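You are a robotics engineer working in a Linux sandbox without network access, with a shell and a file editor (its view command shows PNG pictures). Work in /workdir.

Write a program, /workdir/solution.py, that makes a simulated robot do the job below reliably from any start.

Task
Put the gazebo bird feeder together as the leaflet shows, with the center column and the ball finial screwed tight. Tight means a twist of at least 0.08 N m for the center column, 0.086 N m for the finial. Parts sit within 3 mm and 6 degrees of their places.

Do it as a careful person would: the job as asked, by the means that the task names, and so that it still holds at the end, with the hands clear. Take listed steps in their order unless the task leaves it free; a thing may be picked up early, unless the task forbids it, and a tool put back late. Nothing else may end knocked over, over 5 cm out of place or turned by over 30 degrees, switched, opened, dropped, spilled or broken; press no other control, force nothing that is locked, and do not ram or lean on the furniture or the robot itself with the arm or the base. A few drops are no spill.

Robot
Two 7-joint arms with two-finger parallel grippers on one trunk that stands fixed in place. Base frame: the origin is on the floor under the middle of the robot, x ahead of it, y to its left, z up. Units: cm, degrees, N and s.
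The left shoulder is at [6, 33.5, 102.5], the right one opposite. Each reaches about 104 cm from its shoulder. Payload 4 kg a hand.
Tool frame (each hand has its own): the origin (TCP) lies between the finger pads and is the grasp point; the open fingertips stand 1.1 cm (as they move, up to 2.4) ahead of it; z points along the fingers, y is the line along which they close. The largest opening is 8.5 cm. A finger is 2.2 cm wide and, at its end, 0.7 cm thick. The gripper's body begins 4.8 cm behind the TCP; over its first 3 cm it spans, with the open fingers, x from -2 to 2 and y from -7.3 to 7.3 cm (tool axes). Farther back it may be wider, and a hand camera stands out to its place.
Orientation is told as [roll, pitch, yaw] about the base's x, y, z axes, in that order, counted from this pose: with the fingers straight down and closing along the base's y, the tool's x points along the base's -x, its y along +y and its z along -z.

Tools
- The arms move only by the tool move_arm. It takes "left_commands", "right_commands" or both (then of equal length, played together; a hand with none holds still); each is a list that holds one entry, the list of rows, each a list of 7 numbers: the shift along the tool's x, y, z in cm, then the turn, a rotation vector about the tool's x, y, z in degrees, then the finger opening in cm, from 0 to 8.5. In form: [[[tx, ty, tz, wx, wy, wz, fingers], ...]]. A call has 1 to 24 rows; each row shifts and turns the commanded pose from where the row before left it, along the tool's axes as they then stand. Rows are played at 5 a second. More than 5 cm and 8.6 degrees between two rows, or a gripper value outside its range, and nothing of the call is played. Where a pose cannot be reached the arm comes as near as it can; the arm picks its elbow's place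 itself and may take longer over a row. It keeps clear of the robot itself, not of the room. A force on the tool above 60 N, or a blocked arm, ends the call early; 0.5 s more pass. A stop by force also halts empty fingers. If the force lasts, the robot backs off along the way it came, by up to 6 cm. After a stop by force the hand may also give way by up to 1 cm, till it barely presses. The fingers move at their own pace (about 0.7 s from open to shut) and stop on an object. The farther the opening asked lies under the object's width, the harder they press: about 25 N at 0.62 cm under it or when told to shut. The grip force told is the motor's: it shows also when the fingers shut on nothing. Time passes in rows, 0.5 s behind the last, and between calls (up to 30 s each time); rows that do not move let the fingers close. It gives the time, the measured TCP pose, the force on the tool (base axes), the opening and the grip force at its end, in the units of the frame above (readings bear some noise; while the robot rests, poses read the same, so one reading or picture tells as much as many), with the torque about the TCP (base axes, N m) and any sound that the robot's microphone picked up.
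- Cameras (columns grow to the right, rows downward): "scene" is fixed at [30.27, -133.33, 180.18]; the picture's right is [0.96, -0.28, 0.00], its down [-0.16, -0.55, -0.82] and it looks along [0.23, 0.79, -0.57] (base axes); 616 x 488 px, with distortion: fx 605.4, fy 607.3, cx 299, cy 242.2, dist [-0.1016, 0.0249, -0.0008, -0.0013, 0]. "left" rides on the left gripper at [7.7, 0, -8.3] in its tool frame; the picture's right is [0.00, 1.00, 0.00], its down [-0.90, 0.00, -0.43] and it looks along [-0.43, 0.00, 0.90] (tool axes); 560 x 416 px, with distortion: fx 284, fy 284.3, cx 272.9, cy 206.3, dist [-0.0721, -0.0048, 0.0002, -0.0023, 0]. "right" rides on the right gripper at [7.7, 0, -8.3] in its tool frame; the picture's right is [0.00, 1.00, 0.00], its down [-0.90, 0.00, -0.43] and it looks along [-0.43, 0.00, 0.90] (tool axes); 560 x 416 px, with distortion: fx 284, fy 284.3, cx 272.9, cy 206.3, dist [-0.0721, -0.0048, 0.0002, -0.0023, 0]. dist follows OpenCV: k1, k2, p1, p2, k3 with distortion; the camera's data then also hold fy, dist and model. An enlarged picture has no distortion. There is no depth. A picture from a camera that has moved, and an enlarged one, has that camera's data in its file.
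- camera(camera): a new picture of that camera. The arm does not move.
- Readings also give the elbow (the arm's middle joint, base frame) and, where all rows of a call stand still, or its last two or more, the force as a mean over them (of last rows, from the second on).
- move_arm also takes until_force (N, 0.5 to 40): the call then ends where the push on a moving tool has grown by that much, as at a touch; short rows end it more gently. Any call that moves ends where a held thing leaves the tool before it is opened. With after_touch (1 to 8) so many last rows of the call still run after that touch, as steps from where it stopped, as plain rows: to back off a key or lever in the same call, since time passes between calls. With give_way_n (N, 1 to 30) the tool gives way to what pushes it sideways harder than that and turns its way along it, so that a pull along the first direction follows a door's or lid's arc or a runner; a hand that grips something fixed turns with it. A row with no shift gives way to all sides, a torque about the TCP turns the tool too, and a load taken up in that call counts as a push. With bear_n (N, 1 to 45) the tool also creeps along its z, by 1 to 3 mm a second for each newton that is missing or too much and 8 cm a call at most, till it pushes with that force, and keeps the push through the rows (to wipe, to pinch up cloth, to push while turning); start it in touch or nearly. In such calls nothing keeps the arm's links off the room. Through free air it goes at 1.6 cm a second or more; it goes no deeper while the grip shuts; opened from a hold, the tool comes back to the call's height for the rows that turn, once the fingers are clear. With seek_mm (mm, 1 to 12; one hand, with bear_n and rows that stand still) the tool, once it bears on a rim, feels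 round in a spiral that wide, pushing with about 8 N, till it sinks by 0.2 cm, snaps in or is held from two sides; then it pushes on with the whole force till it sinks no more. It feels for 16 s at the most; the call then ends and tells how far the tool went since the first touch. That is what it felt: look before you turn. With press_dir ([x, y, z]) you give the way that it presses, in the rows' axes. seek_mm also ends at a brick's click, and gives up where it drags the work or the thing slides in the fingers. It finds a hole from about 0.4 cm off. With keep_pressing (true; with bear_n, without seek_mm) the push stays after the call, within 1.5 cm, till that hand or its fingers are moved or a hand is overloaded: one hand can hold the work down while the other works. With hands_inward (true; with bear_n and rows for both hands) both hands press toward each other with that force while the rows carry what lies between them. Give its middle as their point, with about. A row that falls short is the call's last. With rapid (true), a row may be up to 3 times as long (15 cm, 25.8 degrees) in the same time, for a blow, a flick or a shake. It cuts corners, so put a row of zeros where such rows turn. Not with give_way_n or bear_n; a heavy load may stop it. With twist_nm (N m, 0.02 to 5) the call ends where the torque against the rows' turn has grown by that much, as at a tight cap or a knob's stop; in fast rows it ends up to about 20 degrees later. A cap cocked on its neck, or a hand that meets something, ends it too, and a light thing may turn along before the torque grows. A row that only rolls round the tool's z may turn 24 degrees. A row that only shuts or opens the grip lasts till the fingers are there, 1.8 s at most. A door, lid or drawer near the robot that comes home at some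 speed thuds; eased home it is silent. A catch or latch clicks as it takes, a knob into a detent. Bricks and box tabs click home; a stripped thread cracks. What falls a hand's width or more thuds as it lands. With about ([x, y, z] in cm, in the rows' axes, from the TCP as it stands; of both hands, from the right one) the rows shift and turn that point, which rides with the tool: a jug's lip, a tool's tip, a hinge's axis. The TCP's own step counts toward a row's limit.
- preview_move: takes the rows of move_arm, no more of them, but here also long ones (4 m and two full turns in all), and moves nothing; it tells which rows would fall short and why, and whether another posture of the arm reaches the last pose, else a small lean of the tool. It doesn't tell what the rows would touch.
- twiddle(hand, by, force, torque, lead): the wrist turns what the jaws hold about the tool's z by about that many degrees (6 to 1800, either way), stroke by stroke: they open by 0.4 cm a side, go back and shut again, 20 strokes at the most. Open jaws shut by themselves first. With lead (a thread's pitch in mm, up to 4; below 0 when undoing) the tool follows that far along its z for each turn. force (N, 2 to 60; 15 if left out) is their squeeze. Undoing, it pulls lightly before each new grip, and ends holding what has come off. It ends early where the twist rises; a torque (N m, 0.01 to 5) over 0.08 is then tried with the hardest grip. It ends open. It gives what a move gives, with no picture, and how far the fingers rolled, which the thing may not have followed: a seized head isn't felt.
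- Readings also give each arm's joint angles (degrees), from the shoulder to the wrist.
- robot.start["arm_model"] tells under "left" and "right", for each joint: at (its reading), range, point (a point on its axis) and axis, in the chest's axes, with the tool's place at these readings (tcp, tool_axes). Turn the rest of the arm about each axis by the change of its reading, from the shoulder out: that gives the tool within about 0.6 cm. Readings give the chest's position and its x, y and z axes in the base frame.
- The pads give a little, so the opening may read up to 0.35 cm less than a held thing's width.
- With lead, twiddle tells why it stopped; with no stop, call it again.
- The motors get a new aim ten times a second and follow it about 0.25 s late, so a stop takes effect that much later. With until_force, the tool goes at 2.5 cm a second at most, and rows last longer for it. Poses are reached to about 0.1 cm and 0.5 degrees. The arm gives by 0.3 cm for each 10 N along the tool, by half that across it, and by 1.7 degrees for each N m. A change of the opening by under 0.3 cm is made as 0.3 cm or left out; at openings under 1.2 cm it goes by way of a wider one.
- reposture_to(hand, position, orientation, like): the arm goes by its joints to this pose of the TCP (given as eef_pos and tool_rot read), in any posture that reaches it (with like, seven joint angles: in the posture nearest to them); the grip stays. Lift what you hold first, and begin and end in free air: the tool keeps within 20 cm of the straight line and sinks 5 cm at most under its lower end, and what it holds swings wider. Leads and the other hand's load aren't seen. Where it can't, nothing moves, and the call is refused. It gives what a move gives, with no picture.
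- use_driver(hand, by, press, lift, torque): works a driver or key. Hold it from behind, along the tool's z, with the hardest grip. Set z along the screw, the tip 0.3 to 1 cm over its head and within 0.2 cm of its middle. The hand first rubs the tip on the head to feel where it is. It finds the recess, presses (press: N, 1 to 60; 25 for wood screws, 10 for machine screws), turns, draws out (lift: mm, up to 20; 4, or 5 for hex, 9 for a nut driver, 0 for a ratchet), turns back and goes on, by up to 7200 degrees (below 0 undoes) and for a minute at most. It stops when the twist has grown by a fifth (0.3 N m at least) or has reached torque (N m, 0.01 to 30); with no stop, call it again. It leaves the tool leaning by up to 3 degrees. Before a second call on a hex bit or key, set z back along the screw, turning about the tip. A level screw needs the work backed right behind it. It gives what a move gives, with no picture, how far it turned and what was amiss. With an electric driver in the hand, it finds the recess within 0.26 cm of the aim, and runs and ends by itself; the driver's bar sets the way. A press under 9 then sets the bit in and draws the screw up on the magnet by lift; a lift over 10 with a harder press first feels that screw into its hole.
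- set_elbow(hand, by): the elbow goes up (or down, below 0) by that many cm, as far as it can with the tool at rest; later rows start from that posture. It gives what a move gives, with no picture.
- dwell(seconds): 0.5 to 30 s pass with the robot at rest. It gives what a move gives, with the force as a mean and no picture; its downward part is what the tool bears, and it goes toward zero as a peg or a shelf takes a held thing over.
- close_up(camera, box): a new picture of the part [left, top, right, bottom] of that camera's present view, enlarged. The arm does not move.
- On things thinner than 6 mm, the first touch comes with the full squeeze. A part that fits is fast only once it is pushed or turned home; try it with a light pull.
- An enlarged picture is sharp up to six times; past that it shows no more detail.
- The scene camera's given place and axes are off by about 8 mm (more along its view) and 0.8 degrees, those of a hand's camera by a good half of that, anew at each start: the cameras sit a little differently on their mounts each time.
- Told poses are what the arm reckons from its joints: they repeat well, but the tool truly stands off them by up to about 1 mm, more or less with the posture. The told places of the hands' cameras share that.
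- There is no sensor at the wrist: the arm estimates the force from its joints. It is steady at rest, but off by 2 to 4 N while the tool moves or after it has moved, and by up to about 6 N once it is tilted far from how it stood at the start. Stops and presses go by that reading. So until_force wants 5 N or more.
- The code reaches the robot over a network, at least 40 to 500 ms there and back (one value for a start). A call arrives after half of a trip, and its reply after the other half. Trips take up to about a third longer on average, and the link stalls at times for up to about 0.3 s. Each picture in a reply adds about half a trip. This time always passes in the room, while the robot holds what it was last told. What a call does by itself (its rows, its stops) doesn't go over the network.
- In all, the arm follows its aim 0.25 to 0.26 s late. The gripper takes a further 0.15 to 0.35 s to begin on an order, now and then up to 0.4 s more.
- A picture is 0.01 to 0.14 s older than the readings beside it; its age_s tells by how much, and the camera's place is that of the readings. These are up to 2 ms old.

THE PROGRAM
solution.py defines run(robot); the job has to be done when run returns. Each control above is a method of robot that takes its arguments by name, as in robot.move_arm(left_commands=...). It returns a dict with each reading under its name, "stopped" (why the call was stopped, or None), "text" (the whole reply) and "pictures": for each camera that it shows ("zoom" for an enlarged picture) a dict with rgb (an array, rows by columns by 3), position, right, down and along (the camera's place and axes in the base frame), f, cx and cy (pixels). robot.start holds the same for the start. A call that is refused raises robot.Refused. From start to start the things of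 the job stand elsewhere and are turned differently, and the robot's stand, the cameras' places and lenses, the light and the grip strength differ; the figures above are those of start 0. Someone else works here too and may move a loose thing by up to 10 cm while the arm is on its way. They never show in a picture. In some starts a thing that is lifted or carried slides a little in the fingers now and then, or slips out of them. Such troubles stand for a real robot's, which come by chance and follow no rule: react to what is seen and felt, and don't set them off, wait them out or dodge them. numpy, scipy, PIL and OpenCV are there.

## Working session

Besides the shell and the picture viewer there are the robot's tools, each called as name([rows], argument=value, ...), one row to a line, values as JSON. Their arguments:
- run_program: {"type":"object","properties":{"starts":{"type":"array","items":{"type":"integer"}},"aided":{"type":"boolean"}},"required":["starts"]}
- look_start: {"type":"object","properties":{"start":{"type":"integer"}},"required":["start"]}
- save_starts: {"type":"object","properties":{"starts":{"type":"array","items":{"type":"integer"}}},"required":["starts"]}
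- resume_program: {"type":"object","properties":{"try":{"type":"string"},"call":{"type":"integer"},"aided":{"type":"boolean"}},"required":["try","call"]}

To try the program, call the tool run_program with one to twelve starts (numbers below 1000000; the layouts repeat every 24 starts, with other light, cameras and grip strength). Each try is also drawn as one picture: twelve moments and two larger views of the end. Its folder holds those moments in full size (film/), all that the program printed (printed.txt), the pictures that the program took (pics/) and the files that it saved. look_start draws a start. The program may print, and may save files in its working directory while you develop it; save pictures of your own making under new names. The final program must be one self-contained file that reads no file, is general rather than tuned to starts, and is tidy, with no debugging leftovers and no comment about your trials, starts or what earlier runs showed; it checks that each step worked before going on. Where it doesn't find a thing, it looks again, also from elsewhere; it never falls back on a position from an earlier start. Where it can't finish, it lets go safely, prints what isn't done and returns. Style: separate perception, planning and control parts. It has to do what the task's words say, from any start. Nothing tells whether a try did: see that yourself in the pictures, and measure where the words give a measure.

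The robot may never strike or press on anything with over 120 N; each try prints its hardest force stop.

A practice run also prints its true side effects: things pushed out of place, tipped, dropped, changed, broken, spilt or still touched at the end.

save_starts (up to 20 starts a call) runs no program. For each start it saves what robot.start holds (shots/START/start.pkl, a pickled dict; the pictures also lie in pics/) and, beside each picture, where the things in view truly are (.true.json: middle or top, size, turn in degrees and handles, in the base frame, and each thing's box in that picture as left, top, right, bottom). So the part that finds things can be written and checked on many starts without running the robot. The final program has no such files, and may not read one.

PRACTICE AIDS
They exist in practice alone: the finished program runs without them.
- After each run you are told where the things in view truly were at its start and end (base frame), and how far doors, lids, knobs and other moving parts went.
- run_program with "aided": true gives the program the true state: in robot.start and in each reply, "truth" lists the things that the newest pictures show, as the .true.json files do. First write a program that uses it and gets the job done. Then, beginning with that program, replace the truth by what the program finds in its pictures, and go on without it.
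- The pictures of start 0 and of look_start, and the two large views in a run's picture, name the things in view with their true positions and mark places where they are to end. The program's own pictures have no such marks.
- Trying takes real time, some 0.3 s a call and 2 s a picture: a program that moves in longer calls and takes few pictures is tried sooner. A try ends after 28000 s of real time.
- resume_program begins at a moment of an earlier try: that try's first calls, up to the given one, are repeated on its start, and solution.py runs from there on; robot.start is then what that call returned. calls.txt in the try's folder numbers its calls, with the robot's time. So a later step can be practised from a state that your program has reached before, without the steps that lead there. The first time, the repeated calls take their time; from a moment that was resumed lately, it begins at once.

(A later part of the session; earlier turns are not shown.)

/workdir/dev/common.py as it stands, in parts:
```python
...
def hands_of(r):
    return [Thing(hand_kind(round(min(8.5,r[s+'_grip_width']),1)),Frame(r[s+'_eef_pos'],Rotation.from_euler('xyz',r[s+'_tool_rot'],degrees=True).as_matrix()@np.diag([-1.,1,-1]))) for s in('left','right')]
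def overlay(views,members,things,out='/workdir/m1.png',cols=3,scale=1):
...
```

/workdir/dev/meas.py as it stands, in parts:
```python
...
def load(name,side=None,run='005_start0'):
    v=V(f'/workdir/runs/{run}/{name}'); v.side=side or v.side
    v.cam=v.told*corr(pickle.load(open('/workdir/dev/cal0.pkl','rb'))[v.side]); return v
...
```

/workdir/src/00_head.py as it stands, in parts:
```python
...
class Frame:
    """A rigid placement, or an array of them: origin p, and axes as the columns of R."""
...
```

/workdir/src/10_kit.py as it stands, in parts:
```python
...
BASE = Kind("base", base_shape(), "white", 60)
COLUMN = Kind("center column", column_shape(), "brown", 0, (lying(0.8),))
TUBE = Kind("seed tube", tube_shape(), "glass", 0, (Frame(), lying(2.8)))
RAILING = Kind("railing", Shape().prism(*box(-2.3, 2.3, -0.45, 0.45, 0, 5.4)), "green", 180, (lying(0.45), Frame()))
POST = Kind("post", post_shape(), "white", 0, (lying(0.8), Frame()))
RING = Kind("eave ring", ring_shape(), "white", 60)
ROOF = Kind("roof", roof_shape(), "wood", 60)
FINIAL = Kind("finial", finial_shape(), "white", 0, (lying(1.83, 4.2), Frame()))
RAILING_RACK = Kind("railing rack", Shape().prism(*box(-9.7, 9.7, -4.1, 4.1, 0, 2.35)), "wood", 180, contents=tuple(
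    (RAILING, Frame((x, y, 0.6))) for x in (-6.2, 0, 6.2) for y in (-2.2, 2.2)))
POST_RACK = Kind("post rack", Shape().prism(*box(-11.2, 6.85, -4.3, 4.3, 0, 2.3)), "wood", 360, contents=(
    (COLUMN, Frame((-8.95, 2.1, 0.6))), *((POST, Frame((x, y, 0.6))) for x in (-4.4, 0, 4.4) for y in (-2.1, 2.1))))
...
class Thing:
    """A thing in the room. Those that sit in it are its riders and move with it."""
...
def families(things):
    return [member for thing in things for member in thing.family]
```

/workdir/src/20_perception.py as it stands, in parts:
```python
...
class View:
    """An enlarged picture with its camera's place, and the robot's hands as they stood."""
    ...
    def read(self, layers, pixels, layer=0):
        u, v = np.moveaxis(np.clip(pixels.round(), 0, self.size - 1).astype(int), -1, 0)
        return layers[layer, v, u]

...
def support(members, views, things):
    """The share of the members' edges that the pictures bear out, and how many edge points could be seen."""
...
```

```bash
cd /workdir && cat src/30_planning.py
```

```text
# ======================================================================================================
# Planning: which arm takes a part how, where the base should stand, and by which way a hand travels
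# ======================================================================================================

SIDES = {"left": 1, "right": -1}
UPPER_ARM, FOREARM, WRIST_TO_TCP = 42.08, 31.43, 30.95
CAMERA_ON_TOOL = Frame((7.7, 0, -8.3), np.array([(0, 1, 0), (-0.903, 0, -0.43), (-0.43, 0, 0.903)]).T)
STAND_OFF = Frame(UP * -7.0)
LIFT = 3.5
TRAVEL_CLEARANCE = 2.0


@dataclass
class Grasp:
    """The tool's placement on a part, the part's width there, and the opening to come and go with."""
    tool: Frame
    width: float
    opening: float
    cost: float
    for_lying: bool


def pinches(point, azimuth, tilts, width, play, below=9.0, beyond=9.0, for_lying=False):
    """Grasps about a point of a part, with the fingertips at most that far below it and beyond it."""
    grasps = []
    for tilt, flip in itertools.product(tilts, (0, 180)):
        cos, sin, _ = np.maximum(abs(heading(tilt)), 1e-6)
        overlap = min(1.85, (below - 1.1 * sin) / cos, (beyond - 1.1 * cos) / sin)
        tool = tool_frame(point, azimuth, tilt) * Frame.upright(UP * (overlap - fingertip(width)), flip)
        grasps.append(Grasp(tool, width, round(width + play, 1), tilt / 100 + flip / 600, for_lying))
    return grasps


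ANY_TILT, SIDEWAYS = range(0, 76, 15), (60, 75, 90)
GRASPS = {
    BASE: [grasp for way in (0, 180) for grasp in pinches((0, 5.45, 2.0), way, (0, 15, 30, 45), 5.6, 1.2, below=0.6)],
    COLUMN: pinches((0, 0, 17.4), 0, ANY_TILT, 1.6, 1.6)
    + pinches((0, 0, 15), 0, SIDEWAYS, 1.6, 1.6, beyond=0.6, for_lying=True),
    TUBE: pinches((0, 0, 8.0), 0, (45, 55, 65, 75, 90), 5.6, 2.0),
    RAILING: pinches((-1.25, 0, 4.6), 0, (33, 40, 47), 0.9, 0.7, below=1.5)
    + pinches((0, 0, 4.3), 90, SIDEWAYS, 4.6, 0.9, beyond=0.3, for_lying=True),
    POST: pinches((0, 0, 8.6), 0, ANY_TILT, 1.6, 1.4)
    + pinches((0, 0, 8), 0, SIDEWAYS, 1.6, 1.4, beyond=0.6, for_lying=True),
    RING: [grasp for way, x in ((0, 0), (0, -1.1), (180, 0), (180, 1.1))
           for grasp in pinches((x, 6.235, 0.9), way, (15, 30, 45), 2.77, 1.1, below=0.7)],
    ROOF: pinches((0, 0, 8.7), 0, (0, 15, 30, 45, 60), 3.81, 1.6, below=1.15),
    FINIAL: pinches((0, 0, 3.1), 0, range(0, 106, 15), 3.2, 1.6, below=1.6, beyond=1.3),
}


@dataclass
class Step:
    """A part's seat in the base's frame. The part comes straight down from entry, and first meets its mate at engage."""
    kind: Kind
    seat: Frame
    entry: float
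    engage: float
    screwed: bool = False


STEPS = [Step(COLUMN, Frame(UP * FLOOR), 3.5, 1.2, screwed=True),
         Step(TUBE, Frame(UP * FLOOR), 22.5, 1.4),
         *(Step(RAILING, seat, 6.5, 1.4) for seat in RAILING_SEATS),
         *(Step(POST, seat, 7.2, 1.4) for seat in POST_SEATS),
         Step(RING, Frame(UP * (FLOOR + 9.5)), 13.2, 1.3),
         Step(ROOF, Frame(UP * (FLOOR + 9.9)), 12.5, 1.1),
         Step(FINIAL, Frame(UP * (FLOOR + 19.3)), 3.5, 1.4, screwed=True)]


def shoulder(side):
    return np.array([6.0, 33.0 * SIDES[side], 102.5])


def posture(side, tools):
    """The joint angles that reach the tool placements with the elbow up, and how far the wrist is from the shoulder."""
    wrist = tools.p - WRIST_TO_TCP * tools.z - shoulder(side)
    stretch, swing = length(wrist), bearing(wrist)
    rise = arccos(wrist[..., 2] / stretch) - arccos((UPPER_ARM ** 2 + stretch ** 2 - FOREARM ** 2) / (2 * UPPER_ARM * stretch))
    bend = arccos((stretch ** 2 - UPPER_ARM ** 2 - FOREARM ** 2) / (2 * UPPER_ARM * FOREARM))
    pitch, hinge = heading(rise + bend), heading(swing + 90)
    forearm = heading(swing) * pitch[..., 1:2] + UP * pitch[..., :1]
    hand = np.stack([np.cross(hinge, forearm), hinge, forearm], -2) @ tools.R
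    sign = SIDES[side]
    return np.stack([-sign * swing, rise, 0 * rise, bend, sign * bearing(hand[..., 2]), arccos(hand[..., 2, 2]),
                     -sign * bearing(hand[..., 2, :])], -1), stretch


def penalty(value, easy, limit):
    """Nothing up to easy, then growing to 3 at the limit, and infinite past it."""
    share = np.maximum((value - easy) / (limit - easy), 0)
    return np.where(share > 1, np.inf, 3 * share ** 2)


def strain(side, tools):
    """How awkward the tool placements are for that arm: near full stretch, a straight wrist or a joint's end."""
    joints, stretch = posture(side, tools)
    twist, bend, roll = np.moveaxis(abs(joints[..., 4:]), -1, 0)
    return (penalty(stretch, 62, 71.8) + penalty(stretch, 40, 30) + penalty(twist, 80, 145)
            + penalty(bend, 45, 18) + penalty(bend, 100, 114) + penalty(roll, 110, 162))


def skins(things):
    return np.vstack([thing.skin for thing in things] + [np.zeros((0, 3))])


def near(points, centre, radius):
    return points[length(points - centre) < radius]


def clearance(shape, frames, points, enough=3.0):
    """For each placement of the shape, its distance from the nearest of the points."""
    low, high = shape.corners.min(0) - enough, shape.corners.max(0) + enough
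    gaps = np.full(len(frames), enough)
    for i, frame in enumerate(frames):
        local = frame.into(points)
        local = local[((local > low) & (local < high)).all(1)]
        if len(local):
            gaps[i] = min(enough, shape.distance(local).min())
    return gaps


def headroom(shape, frames):
    return frames.out(shape.corners)[..., 2].min(-1) - TABLE


@functools.lru_cache(maxsize=None)
def holds(kind):
    """Every grasp's tool placements on a part, once for each turn that leaves the part alike."""
    return spin(np.arange(0, 360, kind.period or 15))[None] * Frame.join([grasp.tool for grasp in GRASPS[kind]])[:, None]


def reach_cost(side, tools, rise):
    return np.maximum.reduce([strain(side, t) for t in (tools, tools * STAND_OFF, tools.shifted(UP * rise))])


def crowding(grasp, tools, rise, points):
    """How near the hand comes to the points as it closes in on each placement and rises from it."""
    open_hand, shut_hand = hand_kind(grasp.opening).shape, hand_kind(round(grasp.width, 1)).shape
    gaps = np.where(headroom(shut_hand, tools) > 0.1, 3.0, 0.0)
    stations = [(open_hand, tools * Frame(STAND_OFF.p * share)) for share in (0, 0.3, 0.6, 1)]
    stations += [(shut_hand, tools.shifted(UP * height)) for height in np.arange(rise, 0, -3)]
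    for shape, frames in stations:
        clear = gaps > 0.15
        gaps[clear] = np.minimum(gaps[clear], clearance(shape, frames[clear], points, 1.5))
    return penalty(gaps, 1.5, 0.15)


def hold_costs(kind, frame, rise, points):
    """What it costs to take or leave a part that is placed so: by arm, grasp and turn."""
    tools = frame * holds(kind)
    costs = np.array([reach_cost(side, tools, rise) for side in SIDES])
    costs[:, abs(tools.R[..., 2, 1]) > max(0.14, abs(tools.R[..., 2, 1]).min() + 0.05)] = np.inf
    for g, grasp in enumerate(GRASPS[kind]):
        reached = np.isfinite(costs[:, g]).any(0)
        if reached.any():
            costs[:, g, reached] += crowding(grasp, tools[g][reached], rise, points) + grasp.cost / 2
    return costs


def pick_costs(part, things, rise=LIFT):
    costs = hold_costs(part.kind, part.frame, rise, skins(t for t in things if t is not part))
    costs[:, [grasp.for_lying and part.frame.z[2] > 0.7 for grasp in GRASPS[part.kind]]] = np.inf
    return costs


@dataclass
class Transfer:
    side: str
    part: Thing
    grasp: Grasp
    pick: Frame
    place: Frame
    goal: Frame
    cost: float


def plan_transfer(parts, goal, rise, things):
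    """The best way to bring one of the parts to the goal, or None."""
    kind, plans = parts[0].kind, []
    places = goal * holds(kind)
    place_costs = hold_costs(kind, goal, rise, skins(t for t in things if [t] != parts))
    for part in parts:
        picks = part.frame * holds(kind)
        turning = arccos((np.einsum("gaij,gbij->gab", picks.R, places.R) - 1) / 2)
        costs = pick_costs(part, things)[..., None] + place_costs[:, :, None] + turning / 200
        s, g, a, b = best = np.unravel_index(costs.argmin(), costs.shape)
        if np.isfinite(costs[best]):
            plans.append(Transfer(list(SIDES)[s], part, GRASPS[kind][g], picks[g, a], places[g, b], goal, costs[best]))
    return min(plans, key=lambda plan: plan.cost, default=None)


def plan_place(side, tool, part, grasp, goal, rise, things):
    """The tool placement that sets a part, as it now sits in the hand, on the goal, or None."""
    relative = (goal.inverse() * part.frame).R
    yaw, period = bearing(np.array([relative[0, 0] + relative[1, 1], relative[1, 0] - relative[0, 1]])), part.kind.period
    turns = wrap(np.arange(0, 360, period or 15))
    tools = goal * spin(turns + (round(yaw / period) * period if period else yaw)) * (part.frame.inverse() * tool)
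    points = skins(t for t in things if t is not part)
    if clearance(hand_kind(grasp.opening).shape, tools[:1], points)[0] > -0.15 and posture(side, tools[0])[1] < 72.3:
        return tools[0]
    costs = reach_cost(side, tools, rise) + crowding(grasp, tools, rise, points) + abs(turns) / 200
    return tools[costs.argmin()] if np.isfinite(costs.min()) else None


def plan_aside(part, goal, rise, things, later):
    """A transfer of the part to a free spot from which it can go to the goal among the later things, or None."""
    points = skins(t for t in things + later if t is not part)[::4, :2]
    spots = WORK_AREA[::7]
    spots = spots[((spots[:, :2] > points.min(0) + 5) & (spots[:, :2] < points.max(0) - 4)).all(1)]
    merits = np.minimum(length(spots[:, None, :2] - points).min(1), 10) - 0.03 * length(spots - part.frame.p) \
        - 0.5 * np.maximum(np.min([length((spots - shoulder(side))[:, :2]) for side in SIDES], 0) - 66, 0)
    plans = []
    for _ in range(6):
        spot = spots[merits.argmax()]
        merits[length(spots - spot) < 8] = -np.inf
        for rest in part.kind.rests:
            standing = rest.z[2] > 0.9
            for frame in Frame.upright(spot, np.arange(0, max(part.kind.period, 1) if standing else 360, 45)) * rest:
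                first = plan_transfer([part], frame, LIFT, things)
                second = first and plan_transfer([Thing(part.kind, frame)], goal, rise, later)
                if second and clearance(part.kind.shape, frame[None], skins(t for t in things if t is not part))[0] > 2:
                    first.cost += second.cost + (0 if standing == (part.kind in (TUBE, FINIAL)) else 3)
                    plans.append(first)
        if any(plan.cost < 5 for plan in plans):
            break
    return min(plans, key=lambda plan: plan.cost, default=None)


def best_stroke(costs):
    """Of costs by turn, 15 degrees apart: the cost, last turn and sweep of the best run of turns to screw through."""
    worst, runs = costs, []
    for count in range(1, 17):
        worst = np.maximum(worst, np.roll(costs, count, -1))
        runs.append(worst + 12 / count)
    runs = np.stack(runs, -1).reshape(costs.shape[:-1] + (-1,))
    first, count = np.divmod(runs.argmin(-1), 16)
    return runs.min(-1), first, 15.0 * (count + 1)


def plan_strokes(part, things):
    """The arm, grasp, first tool placement and clockwise sweep to screw the upright part down with, or None."""
    frame = Frame(part.frame.p)
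    costs, first, sweep = best_stroke(hold_costs(part.kind, frame, 0, skins(t for t in things if t is not part)))
    s, g = best = np.unravel_index(costs.argmin(), costs.shape)
    if np.isfinite(costs[best]):
        return list(SIDES)[s], GRASPS[part.kind][g], holds(part.kind)[g, first[best]], sweep[best]
    return None


def site_costs(sites, base, steps, things):
    """For each place of the base, how awkward the steps would be there."""
    total, built, waiting = np.zeros(len(sites)), list(base.family), [t for t in things if t not in base.family]
    for step in steps:
        part = next(t for t in waiting if t.kind is step.kind)
        waiting.remove(part)
        tools, points = step.seat * holds(step.kind), skins(built)
        snug = np.array([crowding(grasp, base.frame * t, step.entry, points) for grasp, t in zip(GRASPS[step.kind], tools)])
        fixed = np.array([snug, snug])
        if step.kind is not FINIAL:
            fixed += pick_costs(part, waiting).min(2, keepdims=True)
        best = np.full(len(sites), 12.0)
        for side, costs in zip(SIDES, fixed):
            fair = costs < fixed.min() + 4
            if fair.any():
                best = np.minimum(best, (reach_cost(side, sites[:, None] * tools[fair], step.entry) + costs[fair]).min(1))
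        total += best ** 2
        if step.screwed:
            strokes = [best_stroke(reach_cost(side, sites[:, None, None] * tools, 0))[0].min(1) for side in SIDES]
            total += 3 * np.minimum(np.min(strokes, 0), 12) ** 2
        if step.kind is RAILING:
            tall = skins(waiting)
            tall = tall[tall[:, 2] > TABLE + 8]
            total += np.minimum(penalty(length((sites.p[:, None] - tall)[..., :2]).min(1), 17, 13), 12)
        built.append(Thing(step.kind, base.frame * step.seat))
    return total


def plan_site(base, steps, things):
    """How to slide the base to where the steps are easiest, or None if it stands well enough."""
    others = [t for t in things if t not in base.family and t.kind is not FINIAL]
    points = skins(others)
    shifts = np.mgrid[-24:7:2, -24:25:2, 0:1].reshape(3, -1).T
    spots = base.frame.p + shifts
    spots = spots[(spots[:, 0] > points[:, 0].min() + 11) & (length((spots[:, None] - points)[..., :2]).min(1) > 10)]
    turns = np.arange(-25, 26, 10)
    sites = Frame.join([base.frame, Frame.upright(spots[:, None], base.frame.yaw + turns)])
    sites = sites[np.r_[True, clearance(BASE.shape, sites[1:], points) > 1.8]]
    costs = site_costs(sites, base, steps, things) + np.r_[0, 12 + 0.5 * length(sites.p[1:] - base.frame.p)]
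    grip_costs = pick_costs(base, others, 0)
    elbow_room = min(1.2, clearance(BASE.shape, sites[:1], points)[0] - 0.1)
    for i in itertools.takewhile(bool, np.argsort(costs)):
        if clearance(BASE.shape, between(base.frame, sites[i], 12), points).min() < elbow_room:
            continue
        if any(np.isinf(pick_costs(t, others + [Thing(BASE, sites[i])])).all() for t in others if t.kind is TUBE):
            continue
        drag_costs = grip_costs + hold_costs(BASE, sites[i], 0, points)
        s, g, a = best = np.unravel_index(drag_costs.argmin(), drag_costs.shape)
        if np.isfinite(drag_costs[best]):
            hold = holds(BASE)[g, a]
            return Transfer(list(SIDES)[s], base, GRASPS[BASE][g], base.frame * hold, sites[i] * hold, sites[i], 0)
    return None


def between(start, goal, shares):
    """Placements on the straight way: at these shares of it, or so many evenly spaced."""
    shares = np.arange(1, shares + 1) / shares if np.isscalar(shares) else shares
    return Frame(start.p + along(goal.p - start.p, shares), turn(along(turn_of(goal.R @ start.R.T), shares)) @ start.R)


def effort(start, goal):
    """The length of a move, with 2 degrees counted as 1 cm."""
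    return np.hypot(length(goal.p - start.p), arccos(((start.R * goal.R).sum((-1, -2)) - 1) / 2) / 2)


def plan_route(side, start, goal, bodies, things):
    """Corners of a way for the tool along which the bodies, each a shape and its frame on the tool, touch nothing."""
    points = skins(things)

    def room(tools):
        return np.min([np.minimum(clearance(shape, tools * frame, points), headroom(shape, tools * frame))
                       for shape, frame in bodies], 0)

    ends = Frame.join([start, goal])
    room_at_ends, strained = room(ends), np.isinf(strain(side, ends))

    def passable(tools):
        away = effort(tools[:, None], ends)
        fine = np.isfinite(strain(side, tools)) | (strained & (away < 8)).any(1)
        needed = np.minimum(TRAVEL_CLEARANCE, (room_at_ends - 0.35 + 0.15 * np.maximum(away - 4, 0)).min(1))
        fine[fine] = room(tools[fine]) > needed[fine]
        return fine

    nodes = Frame.join([ends, ends * STAND_OFF] + [ends.shifted(UP * rise) for rise in (4, 8, 13, 19, 26)])
    for count in (30, 100, 250):
        extra = between(start, goal, DICE.uniform(0, 1, count)).shifted(DICE.uniform((-12, -12, 0), (8, 12, 24), (count, 3)))
        easy = tool_frame(extra.p, bearing(extra.p - shoulder(side)) + DICE.uniform(-110, 110, count), DICE.uniform(0, 50, count))
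        nodes = Frame.join([nodes, extra[::2], easy[1::2]])
        nodes = nodes[passable(nodes)]
        costs = effort(nodes[:, None], nodes[None]) + 6
        checked = set()
        for _ in range(400):
            distances, previous = dijkstra(costs, indices=1, return_predecessors=True)
            if np.isinf(distances[0]):
                break
            path = [0]
            while path[-1] != 1:
                path.append(previous[path[-1]])
            leg = next((leg for leg in zip(path, path[1:]) if leg not in checked), None)
            if leg is None:
                return nodes[path[1:]]
            checked.add(leg)
            tools = between(nodes[leg[0]], nodes[leg[1]], int(costs[leg] / 1.5) - 2)
            toll = np.minimum(strain(side, tools), 3).sum() if passable(tools).all() else np.inf
            costs[leg] = costs[leg[::-1]] = costs[leg] + toll
    return None


def watching(target, azimuth, pitch, distance):
    """Tool placement whose camera, slung under the hand, looks at the target from that side."""
    tool = tool_frame(target, azimuth, 25.45 - pitch)
    return tool * Frame(-CAMERA_ON_TOOL.p - distance * CAMERA_ON_TOOL.z)


def parked(side):
    """Where an idle hand waits, out of the other's way and with the table in view."""
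    return tool_frame((50, 38 * SIDES[side], 110), 115 * SIDES[side], -25)


def plan_lookout(side, tool, part, things):
    """A placement from which that hand sees clearly more of the part than from where it is, or None."""
    azimuths, pitches = np.mgrid[70:171:20, 45:76:15].reshape(2, -1)
    tools = watching(part.middle, SIDES[side] * azimuths, pitches, 45)
    tools = tools[(strain(side, tools) < 2.5) & (clearance(hand_kind(8.5).shape, tools, skins(things), 10.0) >= 10)]
    tools = Frame.join([tool, tools])
    skin = part.skin
    seen = [in_sight(eye, skin, [t for t in things if t is not part]).mean() for eye in (tools * CAMERA_ON_TOOL).p]
    return tools[int(np.argmax(seen))] if seen[0] < 0.6 * max(seen) else None
```

```bash
cd /workdir && cat src/40_control.py src/50_job.py dev/tail.py dev/common.py mk.sh
```

```text
# ======================================================================================================
# Control
# ======================================================================================================

READING_ZERO = np.diag([-1.0, 1.0, -1.0])
PICTURE_SIZE = np.array([560, 416])
LENS_FOCAL, LENS_CENTRE, LENS_BEND = 284.0, (272.9, 206.3), -0.072
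WIDE_BOX = (30, 0, 530, 330)
SQUEEZE = 0.65


class Mishap(Exception):
    """Something did not go as planned, so that the robot has to look again before it goes on."""


class Rig:
    """The robot with its latest readings."""

    def __init__(self, robot):
        self.robot, self.reading = robot, dict(robot.start)
        self.mounts = {side: np.zeros(6) for side in SIDES}
        self.arms = {side: Arm(self, side) for side in SIDES}

    def call(self, control, **arguments):
        """Use one of the robot's controls. What the hands hold is taken to move with them."""
        before = [(arm, arm.tool) for arm in self.arms.values() if arm.load]
        try:
            reply = getattr(self.robot, control)(**arguments)
        except self.robot.Refused as refusal:
            raise Mishap(f"{control} was refused: {refusal}") from refusal
        self.reading.update(reply)
        for arm, tool in before:
            arm.load.move(arm.tool * tool.inverse())
        return reply


class Arm:
    """One arm with its gripper and camera."""

    def __init__(self, rig, side):
        self.rig, self.side = rig, side
        self.opening = min(self.width, 8.5)
        self.load = self.grasp = None

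    def reading(self, name):
        return np.array(self.rig.reading[f"{self.side}_{name}"], float)

    @property
    def other(self):
        return next(arm for arm in self.rig.arms.values() if arm is not self)

    @property
    def tool(self):
        axes = Rotation.from_euler("xyz", self.reading("tool_rot"), degrees=True).as_matrix() @ READING_ZERO
        return Frame(self.reading("eef_pos"), axes)

    @property
    def width(self):
        return float(self.reading("grip_width"))

    @property
    def hand(self):
        return Thing(hand_kind(round(min(self.width, 8.5), 1)), self.tool)

    def look(self, points=None):
        """A view of the points, or a wide one. Gives None where they lie outside the camera's field."""
        frame = WIDE_BOX
        if points is not None:
            local = (self.tool * CAMERA_ON_TOOL).into(points)
            rays = local[:, :2] / np.maximum(local[:, 2:], 0.55 * length(local[:, :2])[:, None])
            pixels = rays * (1 + LENS_BEND * length(rays)[:, None] ** 2) * LENS_FOCAL + LENS_CENTRE
            pixels = pixels[((pixels > 0) & (pixels < PICTURE_SIZE)).all(1)]
            if len(pixels) < 10:
                return None
            middle, half = (pixels.min(0) + pixels.max(0)) / 2, np.maximum(np.ptp(pixels, axis=0) / 2 + 8, 36)
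            frame = (*np.maximum(middle - half, 0), *np.minimum(middle + half, PICTURE_SIZE))
        reply = self.rig.call("close_up", camera=self.side, box=[int(edge) for edge in frame])
        return View(reply["pictures"]["zoom"], self.side, self.rig.mounts, [self.hand, self.other.hand])

    def play(self, tools, **stops):
        """Move through the tool placements. Gives why the move was stopped, or None."""
        steps = Frame.join([self.tool, tools[:-1]]).inverse() * tools
        rows = np.c_[steps.p, turn_of(steps.R), np.full(len(steps), self.opening)]
        for chunk in np.array_split(rows, -(-len(rows) // 24)):
            reply = self.rig.call("move_arm", **{f"{self.side}_commands": [chunk.tolist()]}, **stops)
            self.check_load()
            if reply["stopped"]:
                return reply["stopped"]
        return None

    def check_load(self):
        if self.load and self.width < self.grasp.width - 0.45:
            name, self.load = self.load.kind.name, None
            raise Mishap(f"the {name} slipped out of the fingers")

    def glide(self, goal, pace=3.5, **stops):
        """Move straight to the goal, at most pace cm a row, starting and ending gently."""
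        start = self.tool
        rows = max(length(goal.p - start.p) / pace, length(turn_of(goal.R @ start.R.T)) / min(8.0, 4 * pace))
        ramp = [] if stops or rows < 1 else [0.3, 0.7]
        shares = np.cumsum(ramp + [1.0] * int(np.ceil(max(rows - len(ramp), 0.1))) + ramp[::-1])
        return self.play(between(start, goal, shares / shares[-1]), **stops)

    def feel(self, goal, force=10, pace=0.5):
        """Move straight to the goal until something resists. Tells whether the hand got there."""
        self.glide(goal, pace, until_force=force)
        return length(self.tool.p - goal.p) < 0.35

    def travel(self, goal, things):
        """Go to the goal by a way that is clear of the things and of the other hand."""
        things = [thing for thing in things if thing is not self.load] + [self.other.hand]
        for _ in range(3):
            if effort(self.tool, goal) < 1.0:
                return
            bodies = [(hand_kind(round(min(max(self.width, self.opening), 8.5), 1)).shape, Frame())]
            if self.load:
                bodies.append((self.load.kind.shape, self.tool.inverse() * self.load.frame))
            route = plan_route(self.side, self.tool, goal, bodies, things)
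            if route is None:
                raise Mishap(f"the {self.side} hand has no clear way")
            for corner in route:
                if self.glide(corner):
                    raise Mishap(f"the {self.side} hand was stopped on its way")
                if effort(self.tool, corner) > 1.5:
                    self.straighten(things)
                    break
        if effort(self.tool, goal) > 1.5:
            raise Mishap(f"the {self.side} hand fell short")

    def straighten(self, things):
        """Rise clear of everything and bring the arm back into its plain posture."""
        self.glide(self.tool.shifted(UP * max(0.0, skins(things[:-1])[:, 2].max() + 12 - self.tool.p[2])))
        self.reposture(self.tool)

    def reposture(self, goal):
        angles = Rotation.from_matrix(goal.R @ READING_ZERO).as_euler("xyz", degrees=True)
        self.rig.call("reposture_to", hand=self.side, position=goal.p.tolist(), orientation=angles.tolist(),
                      like=posture(self.side, goal)[0].tolist())

    def raise_elbow(self):
        if abs(self.reading("joint angles")[2]) > 20:
            self.rig.call("set_elbow", hand=self.side, by=30)

    def park(self, things):
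        self.travel(parked(self.side), things)
        self.set_fingers(8.5)
        self.raise_elbow()
        if abs(self.reading("joint angles") - posture(self.side, self.tool)[0]).max() > 45:
            self.reposture(parked(self.side))

    def set_fingers(self, opening):
        if opening != self.opening or abs(self.width - opening) > 0.3:
            self.opening = opening
            self.play(self.tool[None])

    def grip(self, grasp):
        """Close on a part and tell whether it is there, as wide as it should be."""
        self.grasp = grasp
        self.set_fingers(round(grasp.width - SQUEEZE - 0.15, 2) if grasp.width > 2 else 0.0)
        return -0.45 < self.width - grasp.width < 0.3

    def let_go(self):
        self.load = None
        self.set_fingers(self.grasp.opening)


# ======================================================================================================
# The job
# ======================================================================================================

SURVEY = [((64, 16, 102), 85, 5), ((58, 16, 112), 0, 27), ((60, 10, 102), -135, 5)]
NUDGES = [np.zeros(3)] * 2 + [*(0.08 * heading(np.array([0, 180, 90, 270]))), *(0.16 * heading(SIX_WAYS + 30))]
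PITCH = 0.1


class Job:
    """Knows where everything is, and puts the feeder together step by step."""

    def __init__(self, robot):
        self.arms = Rig(robot).arms
        self.loose = []
        self.steps = list(STEPS)

    @property
    def things(self):
        return families(self.loose)

    @property
    def base(self):
        return next(thing for thing in self.loose if thing.kind is BASE)

    def spare(self, kind):
        return [thing for thing in self.things if thing.kind is kind and thing not in self.base.riders]

    def carrier(self, part):
        return next(thing for thing in self.loose if part in thing.family)

    def survey(self):
        """Look at the table from several sides, find the kit, and work out how the cameras sit."""
        views = []
        for arm in self.arms.values():
            arm.glide(arm.tool.shifted(UP * max(0.0, parked(arm.side).p[2] - arm.tool.p[2])))
            arm.reposture(parked(arm.side))
        for side, arm in self.arms.items():
            for place, azimuth, tilt in SURVEY:
                arm.glide(tool_frame(np.multiply(place, (1, SIDES[side], 1)), azimuth * SIDES[side], tilt), 4.5)
                views.append(arm.look())
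            arm.glide(tool_frame(parked(side).p, 0), 4.5)
            arm.park([])
        for kinds in ((BASE, RING, ROOF, RAILING_RACK, POST_RACK), (TUBE, FINIAL)):
            for kind in kinds:
                self.loose.append(find(kind, views, self.things)[0])
            calibrate(self.loose, views)

    def take(self, transfer):
        """Go to a part, look where exactly it is, and grip it."""
        arm, part = self.arms[transfer.side], transfer.part
        carrier, hold = self.carrier(part), part.frame.inverse() * transfer.pick
        arm.other.park(self.things)
        arm.opening = transfer.grasp.opening
        arm.travel(transfer.pick * STAND_OFF, self.things)
        arm.raise_elbow()
        views = [arm.look(np.vstack([part.skin, near(skins(carrier.family), part.middle, 9)]))]
        track([(Guess.resting(carrier, 0.15, 1), Guess.resting(carrier, 0.8, 6))], views, self.things)
        if support([part], views, self.things)[0] < 0.3:
            raise Mishap(f"the {part.kind.name} is not where it was")
        for short in (2.5, 0.6, 0):
            goal = part.frame * hold * Frame(UP * -short)
            if not (arm.feel(goal) or arm.feel(goal)):
                raise Mishap(f"the fingers met something on the way to the {part.kind.name}")
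        if not arm.grip(transfer.grasp):
            raise Mishap(f"the fingers did not close on the {part.kind.name}")
        if carrier is not part:
            carrier.riders.remove(part)
            self.loose.append(part)
        closing = arm.tool.R[:, 1]
        part.move(Frame(closing * ((arm.tool.p - (part.frame * hold).p) @ closing)))
        arm.load = part
        return arm

    def carry(self, transfer, rise):
        arm = self.take(transfer)
        arm.glide(arm.tool.shifted(UP * LIFT), 0.7)
        arm.travel(transfer.place.shifted(UP * rise), self.things)
        arm.raise_elbow()
        return arm

    def leave(self, arm):
        arm.let_go()
        arm.glide(arm.tool * STAND_OFF, 1.2)

    def placing(self, arm, goal, rise):
        place = plan_place(arm.side, arm.tool, arm.load, arm.grasp, goal, rise, self.things)
        if place is None:
            raise Mishap(f"the {arm.load.kind.name} sits too badly in the fingers")
        return place

    def measure(self, arm):
        """See with both cameras how the held part stands to the base."""
        part, base, watcher = arm.load, self.base, arm.other
        lookout = plan_lookout(watcher.side, watcher.tool, part, self.things + [arm.hand])
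        if lookout is not None:
            watcher.travel(lookout, self.things)
        points = skins([part] + base.family)
        views = [view for view in (arm.look(points), watcher.look(points)) if view]
        track([(Guess.resting(base, 0.15, 1), Guess.resting(base, 0.8, 6)),
               (Guess.held(part, arm.tool, 0.06, 0.6), Guess.held(part, arm.tool, 0.5, 6))], views, self.things)
        if support(base.family, views, self.things)[0] < 0.4:
            raise Mishap("the base is not where it was")

    def insert(self, arm, step):
        """Lower the held part onto its seat, looking again and trying a hair aside where it catches."""
        part, poise = arm.load, step.engage + 0.7
        if step.entry > poise + 2:
            self.measure(arm)
            place = self.placing(arm, self.base.frame * step.seat, step.entry)
            arm.travel(place.shifted(UP * step.entry), self.things)
            for height in (step.entry - 0.6, poise):
                arm.feel(place.shifted(UP * height))
        for nudge in NUDGES:
            self.measure(arm)
            place = self.placing(arm, self.base.frame * step.seat, step.entry).shifted(nudge)
            foot = (place * arm.tool.inverse() * part.frame).p
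            arm.glide(place.shifted(UP * (poise - 0.15)), 0.4)
            arm.glide(arm.tool.shifted(foot + UP * (step.engage + 0.2) - part.frame.p), 0.2)
            arm.feel(arm.tool.shifted(foot - UP * 0.25 - part.frame.p), 6, 0.15)
            height = part.frame.p[2] - foot[2]
            if height < (step.engage - 0.3 if step.screwed else 0.25):
                return
            arm.glide(arm.tool.shifted(UP * max(poise - height, 0.7)), 0.4)
        raise Mishap(f"the {part.kind.name} does not go into its seat")

    def screw(self, part, turns):
        side, grasp, hold, sweep = plan_strokes(part, self.things)
        arm = self.arms[side]
        arm.other.park(self.things)
        arm.opening = grasp.opening
        arm.travel(Frame(part.frame.p) * spin(-sweep / 2) * hold * STAND_OFF, self.things)
        arm.raise_elbow()
        for stroke in range(int(turns / sweep) + 1):
            if stroke % 1 == 0:
                points = skins(self.base.family)
                views = [view for view in (arm.look(points), arm.other.look(points)) if view]
                track([(Guess.resting(self.base, 0.15, 1), Guess.resting(self.base, 0.5, 20))], views, self.things)
            axis = Frame(part.frame.p)
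            if stroke == 0:
                arm.feel(axis * spin(-sweep / 2) * hold)
            arm.play(axis * spin(np.linspace(-sweep / 2 if stroke == 0 else -sweep, 0, int(sweep / 7.5) + 1)[1:]) * hold)
            arm.glide(axis * hold)
            if not arm.grip(grasp):
                raise Mishap("no grip")
            angles = np.linspace(0, -sweep, int(sweep / 6) + 1)[1:]
            arm.play((axis * spin(angles) * hold).shifted(along(UP, angles / 360 * PITCH - 0.1)), twist_nm=0.3)
            arm.let_go()
        self.leave(arm)

    def fit_part(self, step):
        transfer = plan_transfer(self.spare(step.kind), self.base.frame * step.seat, step.entry, self.things)
        if transfer is None:
            raise Mishap(f"no hand can bring the {step.kind.name} to its seat")
        arm, part = self.carry(transfer, step.entry), transfer.part
        self.insert(arm, step)
        self.leave(arm)
        self.loose.remove(part)
        self.base.riders.append(part)
        part.frame = self.base.frame * step.seat
        if step.screwed:
            self.screw(part, 1400)

    def set_aside(self, transfer):
        arm = self.carry(transfer, LIFT)
        arm.feel(self.placing(arm, transfer.goal, LIFT).shifted(UP * -0.1), 6, 0.3)
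        self.leave(arm)

    def prepare(self):
        """Slide the base to where both arms reach it well, with the finial out of its way."""
        base, (finial,) = self.base, self.spare(FINIAL)
        slide = plan_site(base, self.steps, self.things)
        site = slide.goal if slide else base.frame
        later = [Thing(BASE, frame) for frame in between(base.frame, site, 3)] + [t for t in self.things if t is not finial]
        later += [Thing(step.kind, site * step.seat) for step in STEPS[:-1]]
        last = STEPS[-1]
        direct = plan_transfer([finial], site * last.seat, last.entry, later)
        if direct is None or direct.cost > 4 or clearance(FINIAL.shape, finial.frame[None], skins(later[:3]))[0] < 2.5:
            self.set_aside(plan_aside(finial, site * last.seat, last.entry, self.things, later))
        if slide:
            arm = self.take(slide)
            arm.glide(slide.goal * base.frame.inverse() * arm.tool, 1.0)
            self.leave(arm)

    def run(self):
        self.survey()
        self.prepare()
        while self.steps:
            self.fit_part(self.steps[0])
            self.steps.pop(0)
        for arm in self.arms.values():
            arm.park(self.things)


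def run(robot):
    Job(robot).run()


# ---- dev hooks ----
import pickle, time, traceback
np.set_printoptions(precision=2,suppress=True,linewidth=220)
LOG=open('log.txt','w'); DEV={'n':0,'truth':[],'t0':time.time(),'views':[]}
TRUE={'base':'feeder base','eave ring':'eave ring','roof':'shingle roof','seed tube':'seed tube','post':'gazebo post','railing':'gazebo railing'}
def log(*a): print(*a,file=LOG); LOG.flush()
def ang(f):
    a,r,p=Rotation.from_matrix(f.R@FINGERS_DOWN).as_euler('ZXY',degrees=True); return f'{a:.0f}/{-p:.1f}/{r:.1f}'
def err(t):
    c=[x for x in DEV['truth'] if x['name']==TRUE.get(t.kind.name)]
    if not c: return ''
    m=t.frame.p+t.frame.z*t.kind.shape.corners[:,2].max()/2
    x=min(c,key=lambda x:length(np.array(x['centre'])-m)); return f"ERR {m-x['centre']} yaw {wrap(t.frame.yaw-x['yaw'],t.kind.period) if t.kind.period else 0:.1f} truetilt {x['tilt']}"
def desc(t): return f'{t.kind.name} {t.frame.p} yaw {t.frame.yaw:.1f} lean {np.degrees(t.frame.z[:2]).round(1)}'
def pack(t): return (t.kind.name,np.array(t.frame.p),np.array(t.frame.R),[pack(r) for r in t.riders])
_call=Rig.call
def call(self,control,**k):
    r=_call(self,control,**k); DEV['n']+=1
    side=k.get('hand') or k.get('camera') or ('left' if 'left_commands' in k else 'right')
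    if control=='close_up':
        if r.get('truth'):
            names={t['name'] for t in r['truth']}; DEV['truth']=(DEV['truth'] if DEV.get('last')=='close_up' else [])+r['truth']
        p=dict(r['pictures']['zoom']); p['rgb']=cv2.imencode('.png',p['rgb'])[1]
        pickle.dump(dict(pic=p,side=side,reading={a:b for a,b in self.reading.items() if a.startswith(('left_','right_'))},mounts=dict(self.mounts),truth=r.get('truth'),world=[pack(t) for t in DEV['job'].loose]),open('v%04d.pkl'%DEV['n'],'wb'))
        log(DEV['n'],'   look',side[0],r['pictures']['zoom']['f'])
    else:
        a=self.arms[side]; extra=[x[:60] for x in r if not x.startswith(('left_','right_','chest')) and x not in('text','truth','pictures','time','stopped')]
        rows=k.get(side+'_commands')
        log(DEV['n'],'  ',side[0],f'{len(rows[0])}r' if rows else control,a.tool.p,ang(a.tool),'F',a.reading('contact_force').round(0),'Tz',a.reading('wrist_torque')[2],'g',a.width,round(float(a.reading('grip_force'))),'q',a.reading('joint angles').round().astype(int),'t',r.get('time'),r['stopped'] or '',extra or '')
    DEV['last']=control
    return r
Rig.call=call
_track=track
def track(guesses,views,things):
    before=[g[0].thing.frame for g in guesses]; out=_track(guesses,views,things)
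    for g,b in zip(guesses,before):
        t=g[0].thing; log('  track',desc(t),'moved',t.frame.p-b.p,turn_of(t.frame.R@b.R.T).round(1),'sup',[('%.2f/%d'%support(t.family,[v],things)) for v in views],err(t))
    return out
def traced(cls,name):
    f=getattr(cls,name)
    def g(self,*a,**k):
        txt=[]
        for x in a:
            if isinstance(x,Transfer): txt.append(f'{x.side} {desc(x.part)} pick {ang(x.pick)} place {x.place.p} {ang(x.place)} cost {x.cost:.1f}')
            if isinstance(x,Step): txt.append(x.kind.name)
            if isinstance(x,Thing): txt.append(desc(x))
        log('#',name,*txt,'| call',DEV['n'],'real %.0f'%(time.time()-DEV['t0']))
        if name in('fit_part','screw','prepare'):
            pickle.dump(dict(world=[pack(t) for t in self.loose],mounts=self.arms['left'].rig.mounts,steps=[next(i for i,s in enumerate(STEPS) if s is x) for x in self.steps]),open('s%04d.pkl'%DEV['n'],'wb'))
        return f(self,*a,**k)
    setattr(cls,name,g)
for n in ('survey','prepare','take','insert','screw','fit_part','set_aside','leave','recover','take_stock'):
    if hasattr(Job,n): traced(Job,n)
_mi=Mishap.__init__
def mi(self,*a): _mi(self,*a); log('!!! MISHAP',*a)
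Mishap.__init__=mi
def restore(job,state):
    K={k.name:k for k in (BASE,COLUMN,TUBE,RAILING,POST,RING,ROOF,FINIAL,RAILING_RACK,POST_RACK)}
    def un(x):
        t=Thing(K[x[0]],Frame(x[1],x[2])); t.riders=[un(r) for r in x[3]]; return t
    job.loose=[un(x) for x in state['world']]; job.arms['left'].rig.mounts.update(state['mounts']); job.steps=[STEPS[i] for i in state['steps']]
RESUME=None
def run(robot):
    job=DEV['job']=Job(robot)
    try:
        if RESUME: RESUME(job)
        else: job.run()
    except Exception:
        log(traceback.format_exc()); print(traceback.format_exc()[-400:])
    log('end real %.0f'%(time.time()-DEV['t0']))
import os; os.environ['OMP_NUM_THREADS']='1'; os.environ['OPENBLAS_NUM_THREADS']='1'
import glob,pickle,time,sys
for fn in sorted(glob.glob('/workdir/src/[0-8]*.py')): exec(compile(open(fn).read(),fn,'exec'))
from PIL import Image
np.set_printoptions(precision=2,suppress=True,linewidth=200)
def hands_of(r):
    return [Thing(hand_kind(round(min(8.5,r[s+'_grip_width']),1)),Frame(r[s+'_eef_pos'],Rotation.from_euler('xyz',r[s+'_tool_rot'],degrees=True).as_matrix()@np.diag([-1.,1,-1]))) for s in('left','right')]
def overlay(views,members,things,out='/workdir/m1.png',cols=3,scale=1):
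    ims=[]
    for v in views:
        P,T=v.edges_of(members,things); im=cv2.resize(np.clip(v.rgb,0,255).astype(np.uint8),None,fx=scale,fy=scale,interpolation=cv2.INTER_CUBIC)
        if len(P):
            _,off,st,noise=v.nearest_edges(P,T,0.1); ok=(abs(off)<2.2*noise)&(st>.15)&(v.edginess(P,T,.1)>.1)
            for u,o in zip((v.project(P)[0]+.5)*scale-.5,ok): cv2.circle(im,(int(u[0]*16),int(u[1]*16)),10,(0,255,255) if o else (255,0,0),-1,cv2.LINE_AA,4)
        ims.append(Image.fromarray(im))
    W=max(m.width for m in ims);H=max(m.height for m in ims); cols=min(cols,len(ims))
    o=Image.new('RGB',(W*cols,H*((len(ims)+cols-1)//cols)))
    for i,m in enumerate(ims): o.paste(m,((i%cols)*W,(i//cols)*H))
    o.save(out)
TRUE={'base':'feeder base','eave ring':'eave ring','roof':'shingle roof','seed tube':'seed tube','post':'gazebo post','railing':'gazebo railing'}
def err(t,truth):
    c=[x for x in truth if x['name']==TRUE.get(t.kind.name)]
    if not c: return None
    x=min(c,key=lambda x:length(np.array(x['centre'])-t.middle)); return np.r_[(t.frame.p-x['centre'])[:2],wrap(t.frame.yaw-x['yaw'],t.kind.period) if t.kind.period else 0]
#!/bin/bash
# mk.sh -> final; mk.sh dev [extra.py]
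cd /workdir; cat src/[0-9]*.py > solution.py
[ "$1" = dev ] && cat dev/tail.py $2 >> solution.py
python3 -m py_compile solution.py && wc -l solution.py
```

```bash
cd /workdir && cat >> dev/common.py <<'EOF'
KINDS={k.name:k for k in (BASE,COLUMN,TUBE,RAILING,POST,RING,ROOF,FINIAL,RAILING_RACK,POST_RACK)}
def unpack(x):
    t=Thing(KINDS[x[0]],Frame(x[1],x[2])); t.riders=[unpack(r) for r in x[3]]; return t
def load_view(fn,mounts=None):
    d=pickle.load(open(fn,'rb')); p=dict(d['pic']); p['rgb']=cv2.imdecode(p['rgb'],-1)
    v=View(p,d['side'],mounts or d['mounts'],hands_of(d['reading'])); v.data=d
    return v,[unpack(x) for x in d['world']]
EOF
cat > dev/ov.py <<'EOF'
# ov.py run n [n..] : overlay the world (as believed at each picture) on the pictures; RAW=1 for none, SC=scale
exec(open('/workdir/dev/common.py').read())
run=sys.argv[1]; ims=[]; sc=float(os.environ.get('SC',1))
for n in sys.argv[2:]:
    v,w=load_view(f'/workdir/runs/{run}/v{int(n):04d}.pkl')
    if os.environ.get('RAW'): im=Image.fromarray(cv2.resize(cv2.imdecode(v.data['pic']['rgb'],-1),None,fx=sc,fy=sc,interpolation=cv2.INTER_CUBIC))
    else:
        overlay([v],families(w),families(w),'/tmp/o.png',scale=sc); im=Image.open('/tmp/o.png').copy()
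        print(n,v.size,[(t.kind.name,'%.2f/%d'%s) for t in families(w) for s in [support([t],[v],families(w))] if s[1]])
    ims.append(im)
cols=min(int(os.environ.get('COLS',2)),len(ims));W=max(m.width for m in ims);H=max(m.height for m in ims)
o=Image.new('RGB',(W*cols,H*((len(ims)+cols-1)//cols)))
for i,m in enumerate(ims): o.paste(m,((i%cols)*W,(i//cols)*H))
o.save('/workdir/m1.png')
EOF
python3 dev/ov.py 013_start0 50 22; tail -25 runs/013_start3/log.txt | head -8; head -20 runs/013_start0/log.txt | cut -c1-150
```

```text
50 [560 414] [('post rack', '1.00/51'), ('post', '1.00/10'), ('post', '1.00/10'), ('post', '1.00/58'), ('post', '1.00/60'), ('post', '1.00/7'), ('post', '1.00/10')]
22 [560 414] [('finial', '0.80/65')]
50    l set_elbow [59.56 34.6  99.27] -33/14.8/0.0 F [1. 1. 0.] Tz -0.09 g 3.23 0 q [-28  29 -32  85   8  58  30] t 156.9  ['left hand out of reach, approached as far as the arm can']
51    look l 918.3
  track post rack [61.19 25.76 74.06] yaw -78.7 lean [0. 0.] moved [ 0.23  1.41 -0.02] [-0.  -0.  -0.2] sup ['0.29/195'] 
!!! MISHAP the center column is not where it was
Traceback (most recent call last):
  File "solution.py", line 1512, in run
    else: job.run()
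          ~~~~~~~^^
# survey | call 0 real 0
1    l 5r [ 42.36  17.88 110.03] 180/-0.0/0.0 F [-1. -0. -1.] Tz -0.09 g 8.51 0 q [ -2  13 -31  83   7  85 150] t 1.6  ["left joints allow a turn abou
2    l reposture_to [ 50.05  38.   110.01] 115/-24.8/0.2 F [-2.  2.  0.] Tz 0.05 g 8.51 0 q [-22  15   2  84 -26  82 -87] t 14.3  
3    r 1r [ 42.13 -18.48 110.07] 180/-0.1/-0.1 F [-1.  1.  1.] Tz 0.0 g 8.51 0 q [-20  18 -58  84  15  87 142] t 15.1  ["right joints allow a turn abo
4    r reposture_to [ 49.97 -38.   109.95] -115/-25.1/0.2 F [-1. -1.  0.] Tz -0.08 g 8.51 0 q [-23  15   2  84 -26  81 -87] t 27.3  
5    l 9r [ 64.01  16.11 102.13] 85/5.2/-0.4 F [ 1.  1. -1.] Tz 0.0 g 8.51 0 q [  18   44   -2   45    7   92 -104] t 30.5  ["left joints allow a turn
6    look l 271.6
7    l 13r [ 58.    15.88 111.91] 0/26.9/-0.4 F [-1.  2.  1.] Tz -0.18 g 8.51 0 q [ 11  15 -17  82  19  60 -33] t 34.6  ["left joints allow a turn abo
8    look l 271.6
9    l 20r [ 59.99  10.06 101.92] -135/5.1/-0.2 F [-1. -1.  1.] Tz 0.05 g 8.51 0 q [  5  48 -45  48  27  94  98] t 39.5  ["left joints allow a turn ab
10    look l 271.6
11    l 19r [ 50.05  38.06 110.08] -0/0.1/-0.1 F [-1. -0. -0.] Tz 0.07 g 8.51 0 q [-18  19 -17  74   6  87   2] t 44.1  ["left joints allow a turn abo
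12    l 17r [ 50.05  37.98 109.98] 115/-24.9/-0.0 F [-1.  1. -0.] Tz -0.01 g 8.51 0 q [-23  15   1  84 -26  81 -87] t 48.1  ["left joints allow a turn
13    r 9r [ 63.97 -15.98 101.96] -85/5.0/-0.2 F [-1.  0.  0.] Tz 0.24 g 8.51 0 q [  18   45   -3   44    7   92 -104] t 50.5  ["right joints allow a 
14    look r 271.6
15    r 13r [ 58.01 -16.03 112.06] -0/27.2/-0.1 F [-0.  0. -0.] Tz 0.25 g 8.51 0 q [ 11  15 -18  82  19  60 -33] t 53.9  ["right joints allow a turn a
16    look r 271.6
17    r 19r [ 59.95  -9.93 101.95] 135/5.2/0.1 F [-2.  0. -0.] Tz -0.02 g 8.51 0 q [  5  48 -45  48  26  94  98] t 58.6  ["right joints allow a turn a
18    look r 271.6
19    r 19r [ 50.07 -38.08 110.11] 0/0.2/0.2 F [-0.  2. -0.] Tz 0.05 g 8.51 0 q [-18  19 -17  74   5  87   2] t 63.1  ["right joints allow a turn abou
```

View /workdir/m1.png

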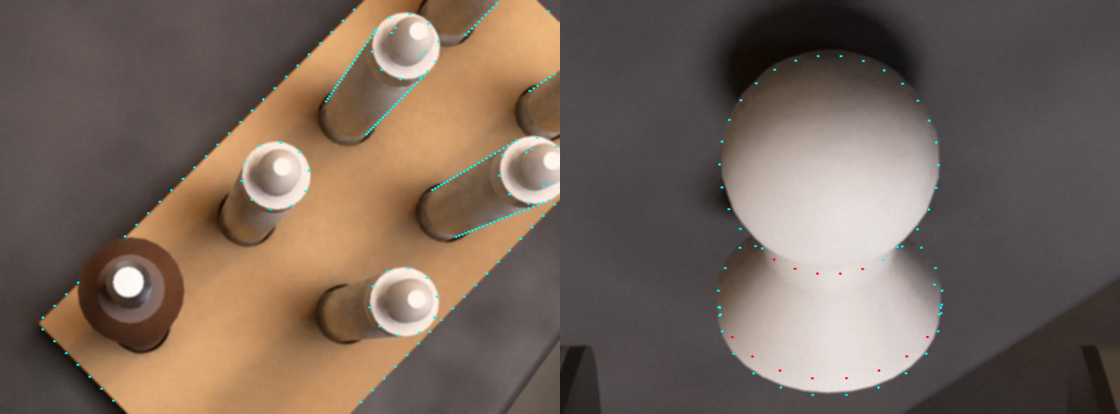

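```bash
cd /workdir && ls runs/013_start3 | head -40; grep -n "track\|#" runs/013_start3/log.txt | cut -c1-220; python3 dev/ov.py 013_start3 51 6 8 10; cat runs/013_start3/printed.txt | tail -5
```

```text
calls.txt
film
film.png
log.txt
pics
printed.txt
s0020.pkl
s0046.pkl
solution.py
v0006.pkl
v0008.pkl
v0010.pkl
v0014.pkl
v0016.pkl
v0018.pkl
v0022.pkl
v0039.pkl
v0051.pkl
1:# survey | call 0 real 0
22:# prepare | call 20 real 57
23:# set_aside right finial [50.82 -3.68 75.8 ] yaw 67.9 lean [ 52.9 -21.5] pick -22/-19.2/0.0 place [ 68.09 -22.34  77.42] 75/75.0/0.0 cost 3.9 | call 20 real 66
24:# take right finial [50.82 -3.68 75.8 ] yaw 67.9 lean [ 52.9 -21.5] pick -22/-19.2/0.0 place [ 68.09 -22.34  77.42] 75/75.0/0.0 cost 3.9 | call 20 real 66
27:  track finial [50.86 -3.69 75.81] yaw 67.6 lean [ 52.8 -21.7] moved [ 0.04 -0.01  0.01] [ 0.   0.  -0.3] sup ['0.86/64'] 
37:# leave | call 31 real 101
40:# take left base [68.14  0.22 73.92] yaw 25.7 lean [-0. -0.] pick 26/15.0/-0.0 place [59.82  1.17 77.49] 21/15.0/0.0 cost 0.0 | call 33 real 104
47:  track base [68.13  0.14 73.91] yaw 25.7 lean [-0.  0.] moved [-0.   -0.08 -0.01] [-0.  0.  0.] sup ['0.99/349'] ERR [ 0.03 -0.06 -0.09] yaw -0.3 truetilt 0
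53:# leave | call 44 real 123
56:# fit_part center column | call 46 real 126
57:# take left center column [61.22 33.54 74.68] yaw -78.5 lean [0. 0.] pick -33/15.0/-0.0 place [62.1  -3.65 92.99] -39/15.0/-0.1 cost 0.3 | call 46 real 126
63:  track post rack [61.19 25.76 74.06] yaw -78.7 lean [0. 0.] moved [ 0.23  1.41 -0.02] [-0.  -0.  -0.2] sup ['0.29/195'] 
51 [560 414] [('roof', '1.00/4'), ('post rack', '0.22/73'), ('center column', '0.50/2'), ('post', '0.31/26'), ('post', '0.00/10'), ('post', '0.09/55'), ('post', '0.00/19'), ('post', '1.00/1')]
    return f(self,*a,**k)
  File "solution.py", line 1307, in take
    raise Mishap(f"the {part.kind.name} is not where it was")
<run_path>.Mishap: the center column is not where it was
Traceback (most recent call last):
  File "/workdir/dev/ov.py", line 8, in <module>
    overlay([v],families(w),families(w),'/tmp/o.png',scale=sc); im=Image.open('/tmp/o.png').copy()
    ~~~~~~~^^^^^^^^^^^^^^^^^^^^^^^^^^^^^^^^^^^^^^^^^^^^^^^^^^^
  File "<string>", line 11, in overlay
  File "/workdir/src/20_perception.py", line 88, in edges_of
    points = np.vstack([frame.out(p[0]) for frame, p, _ in outlines])
ValueError: need at least one array to concatenate
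```

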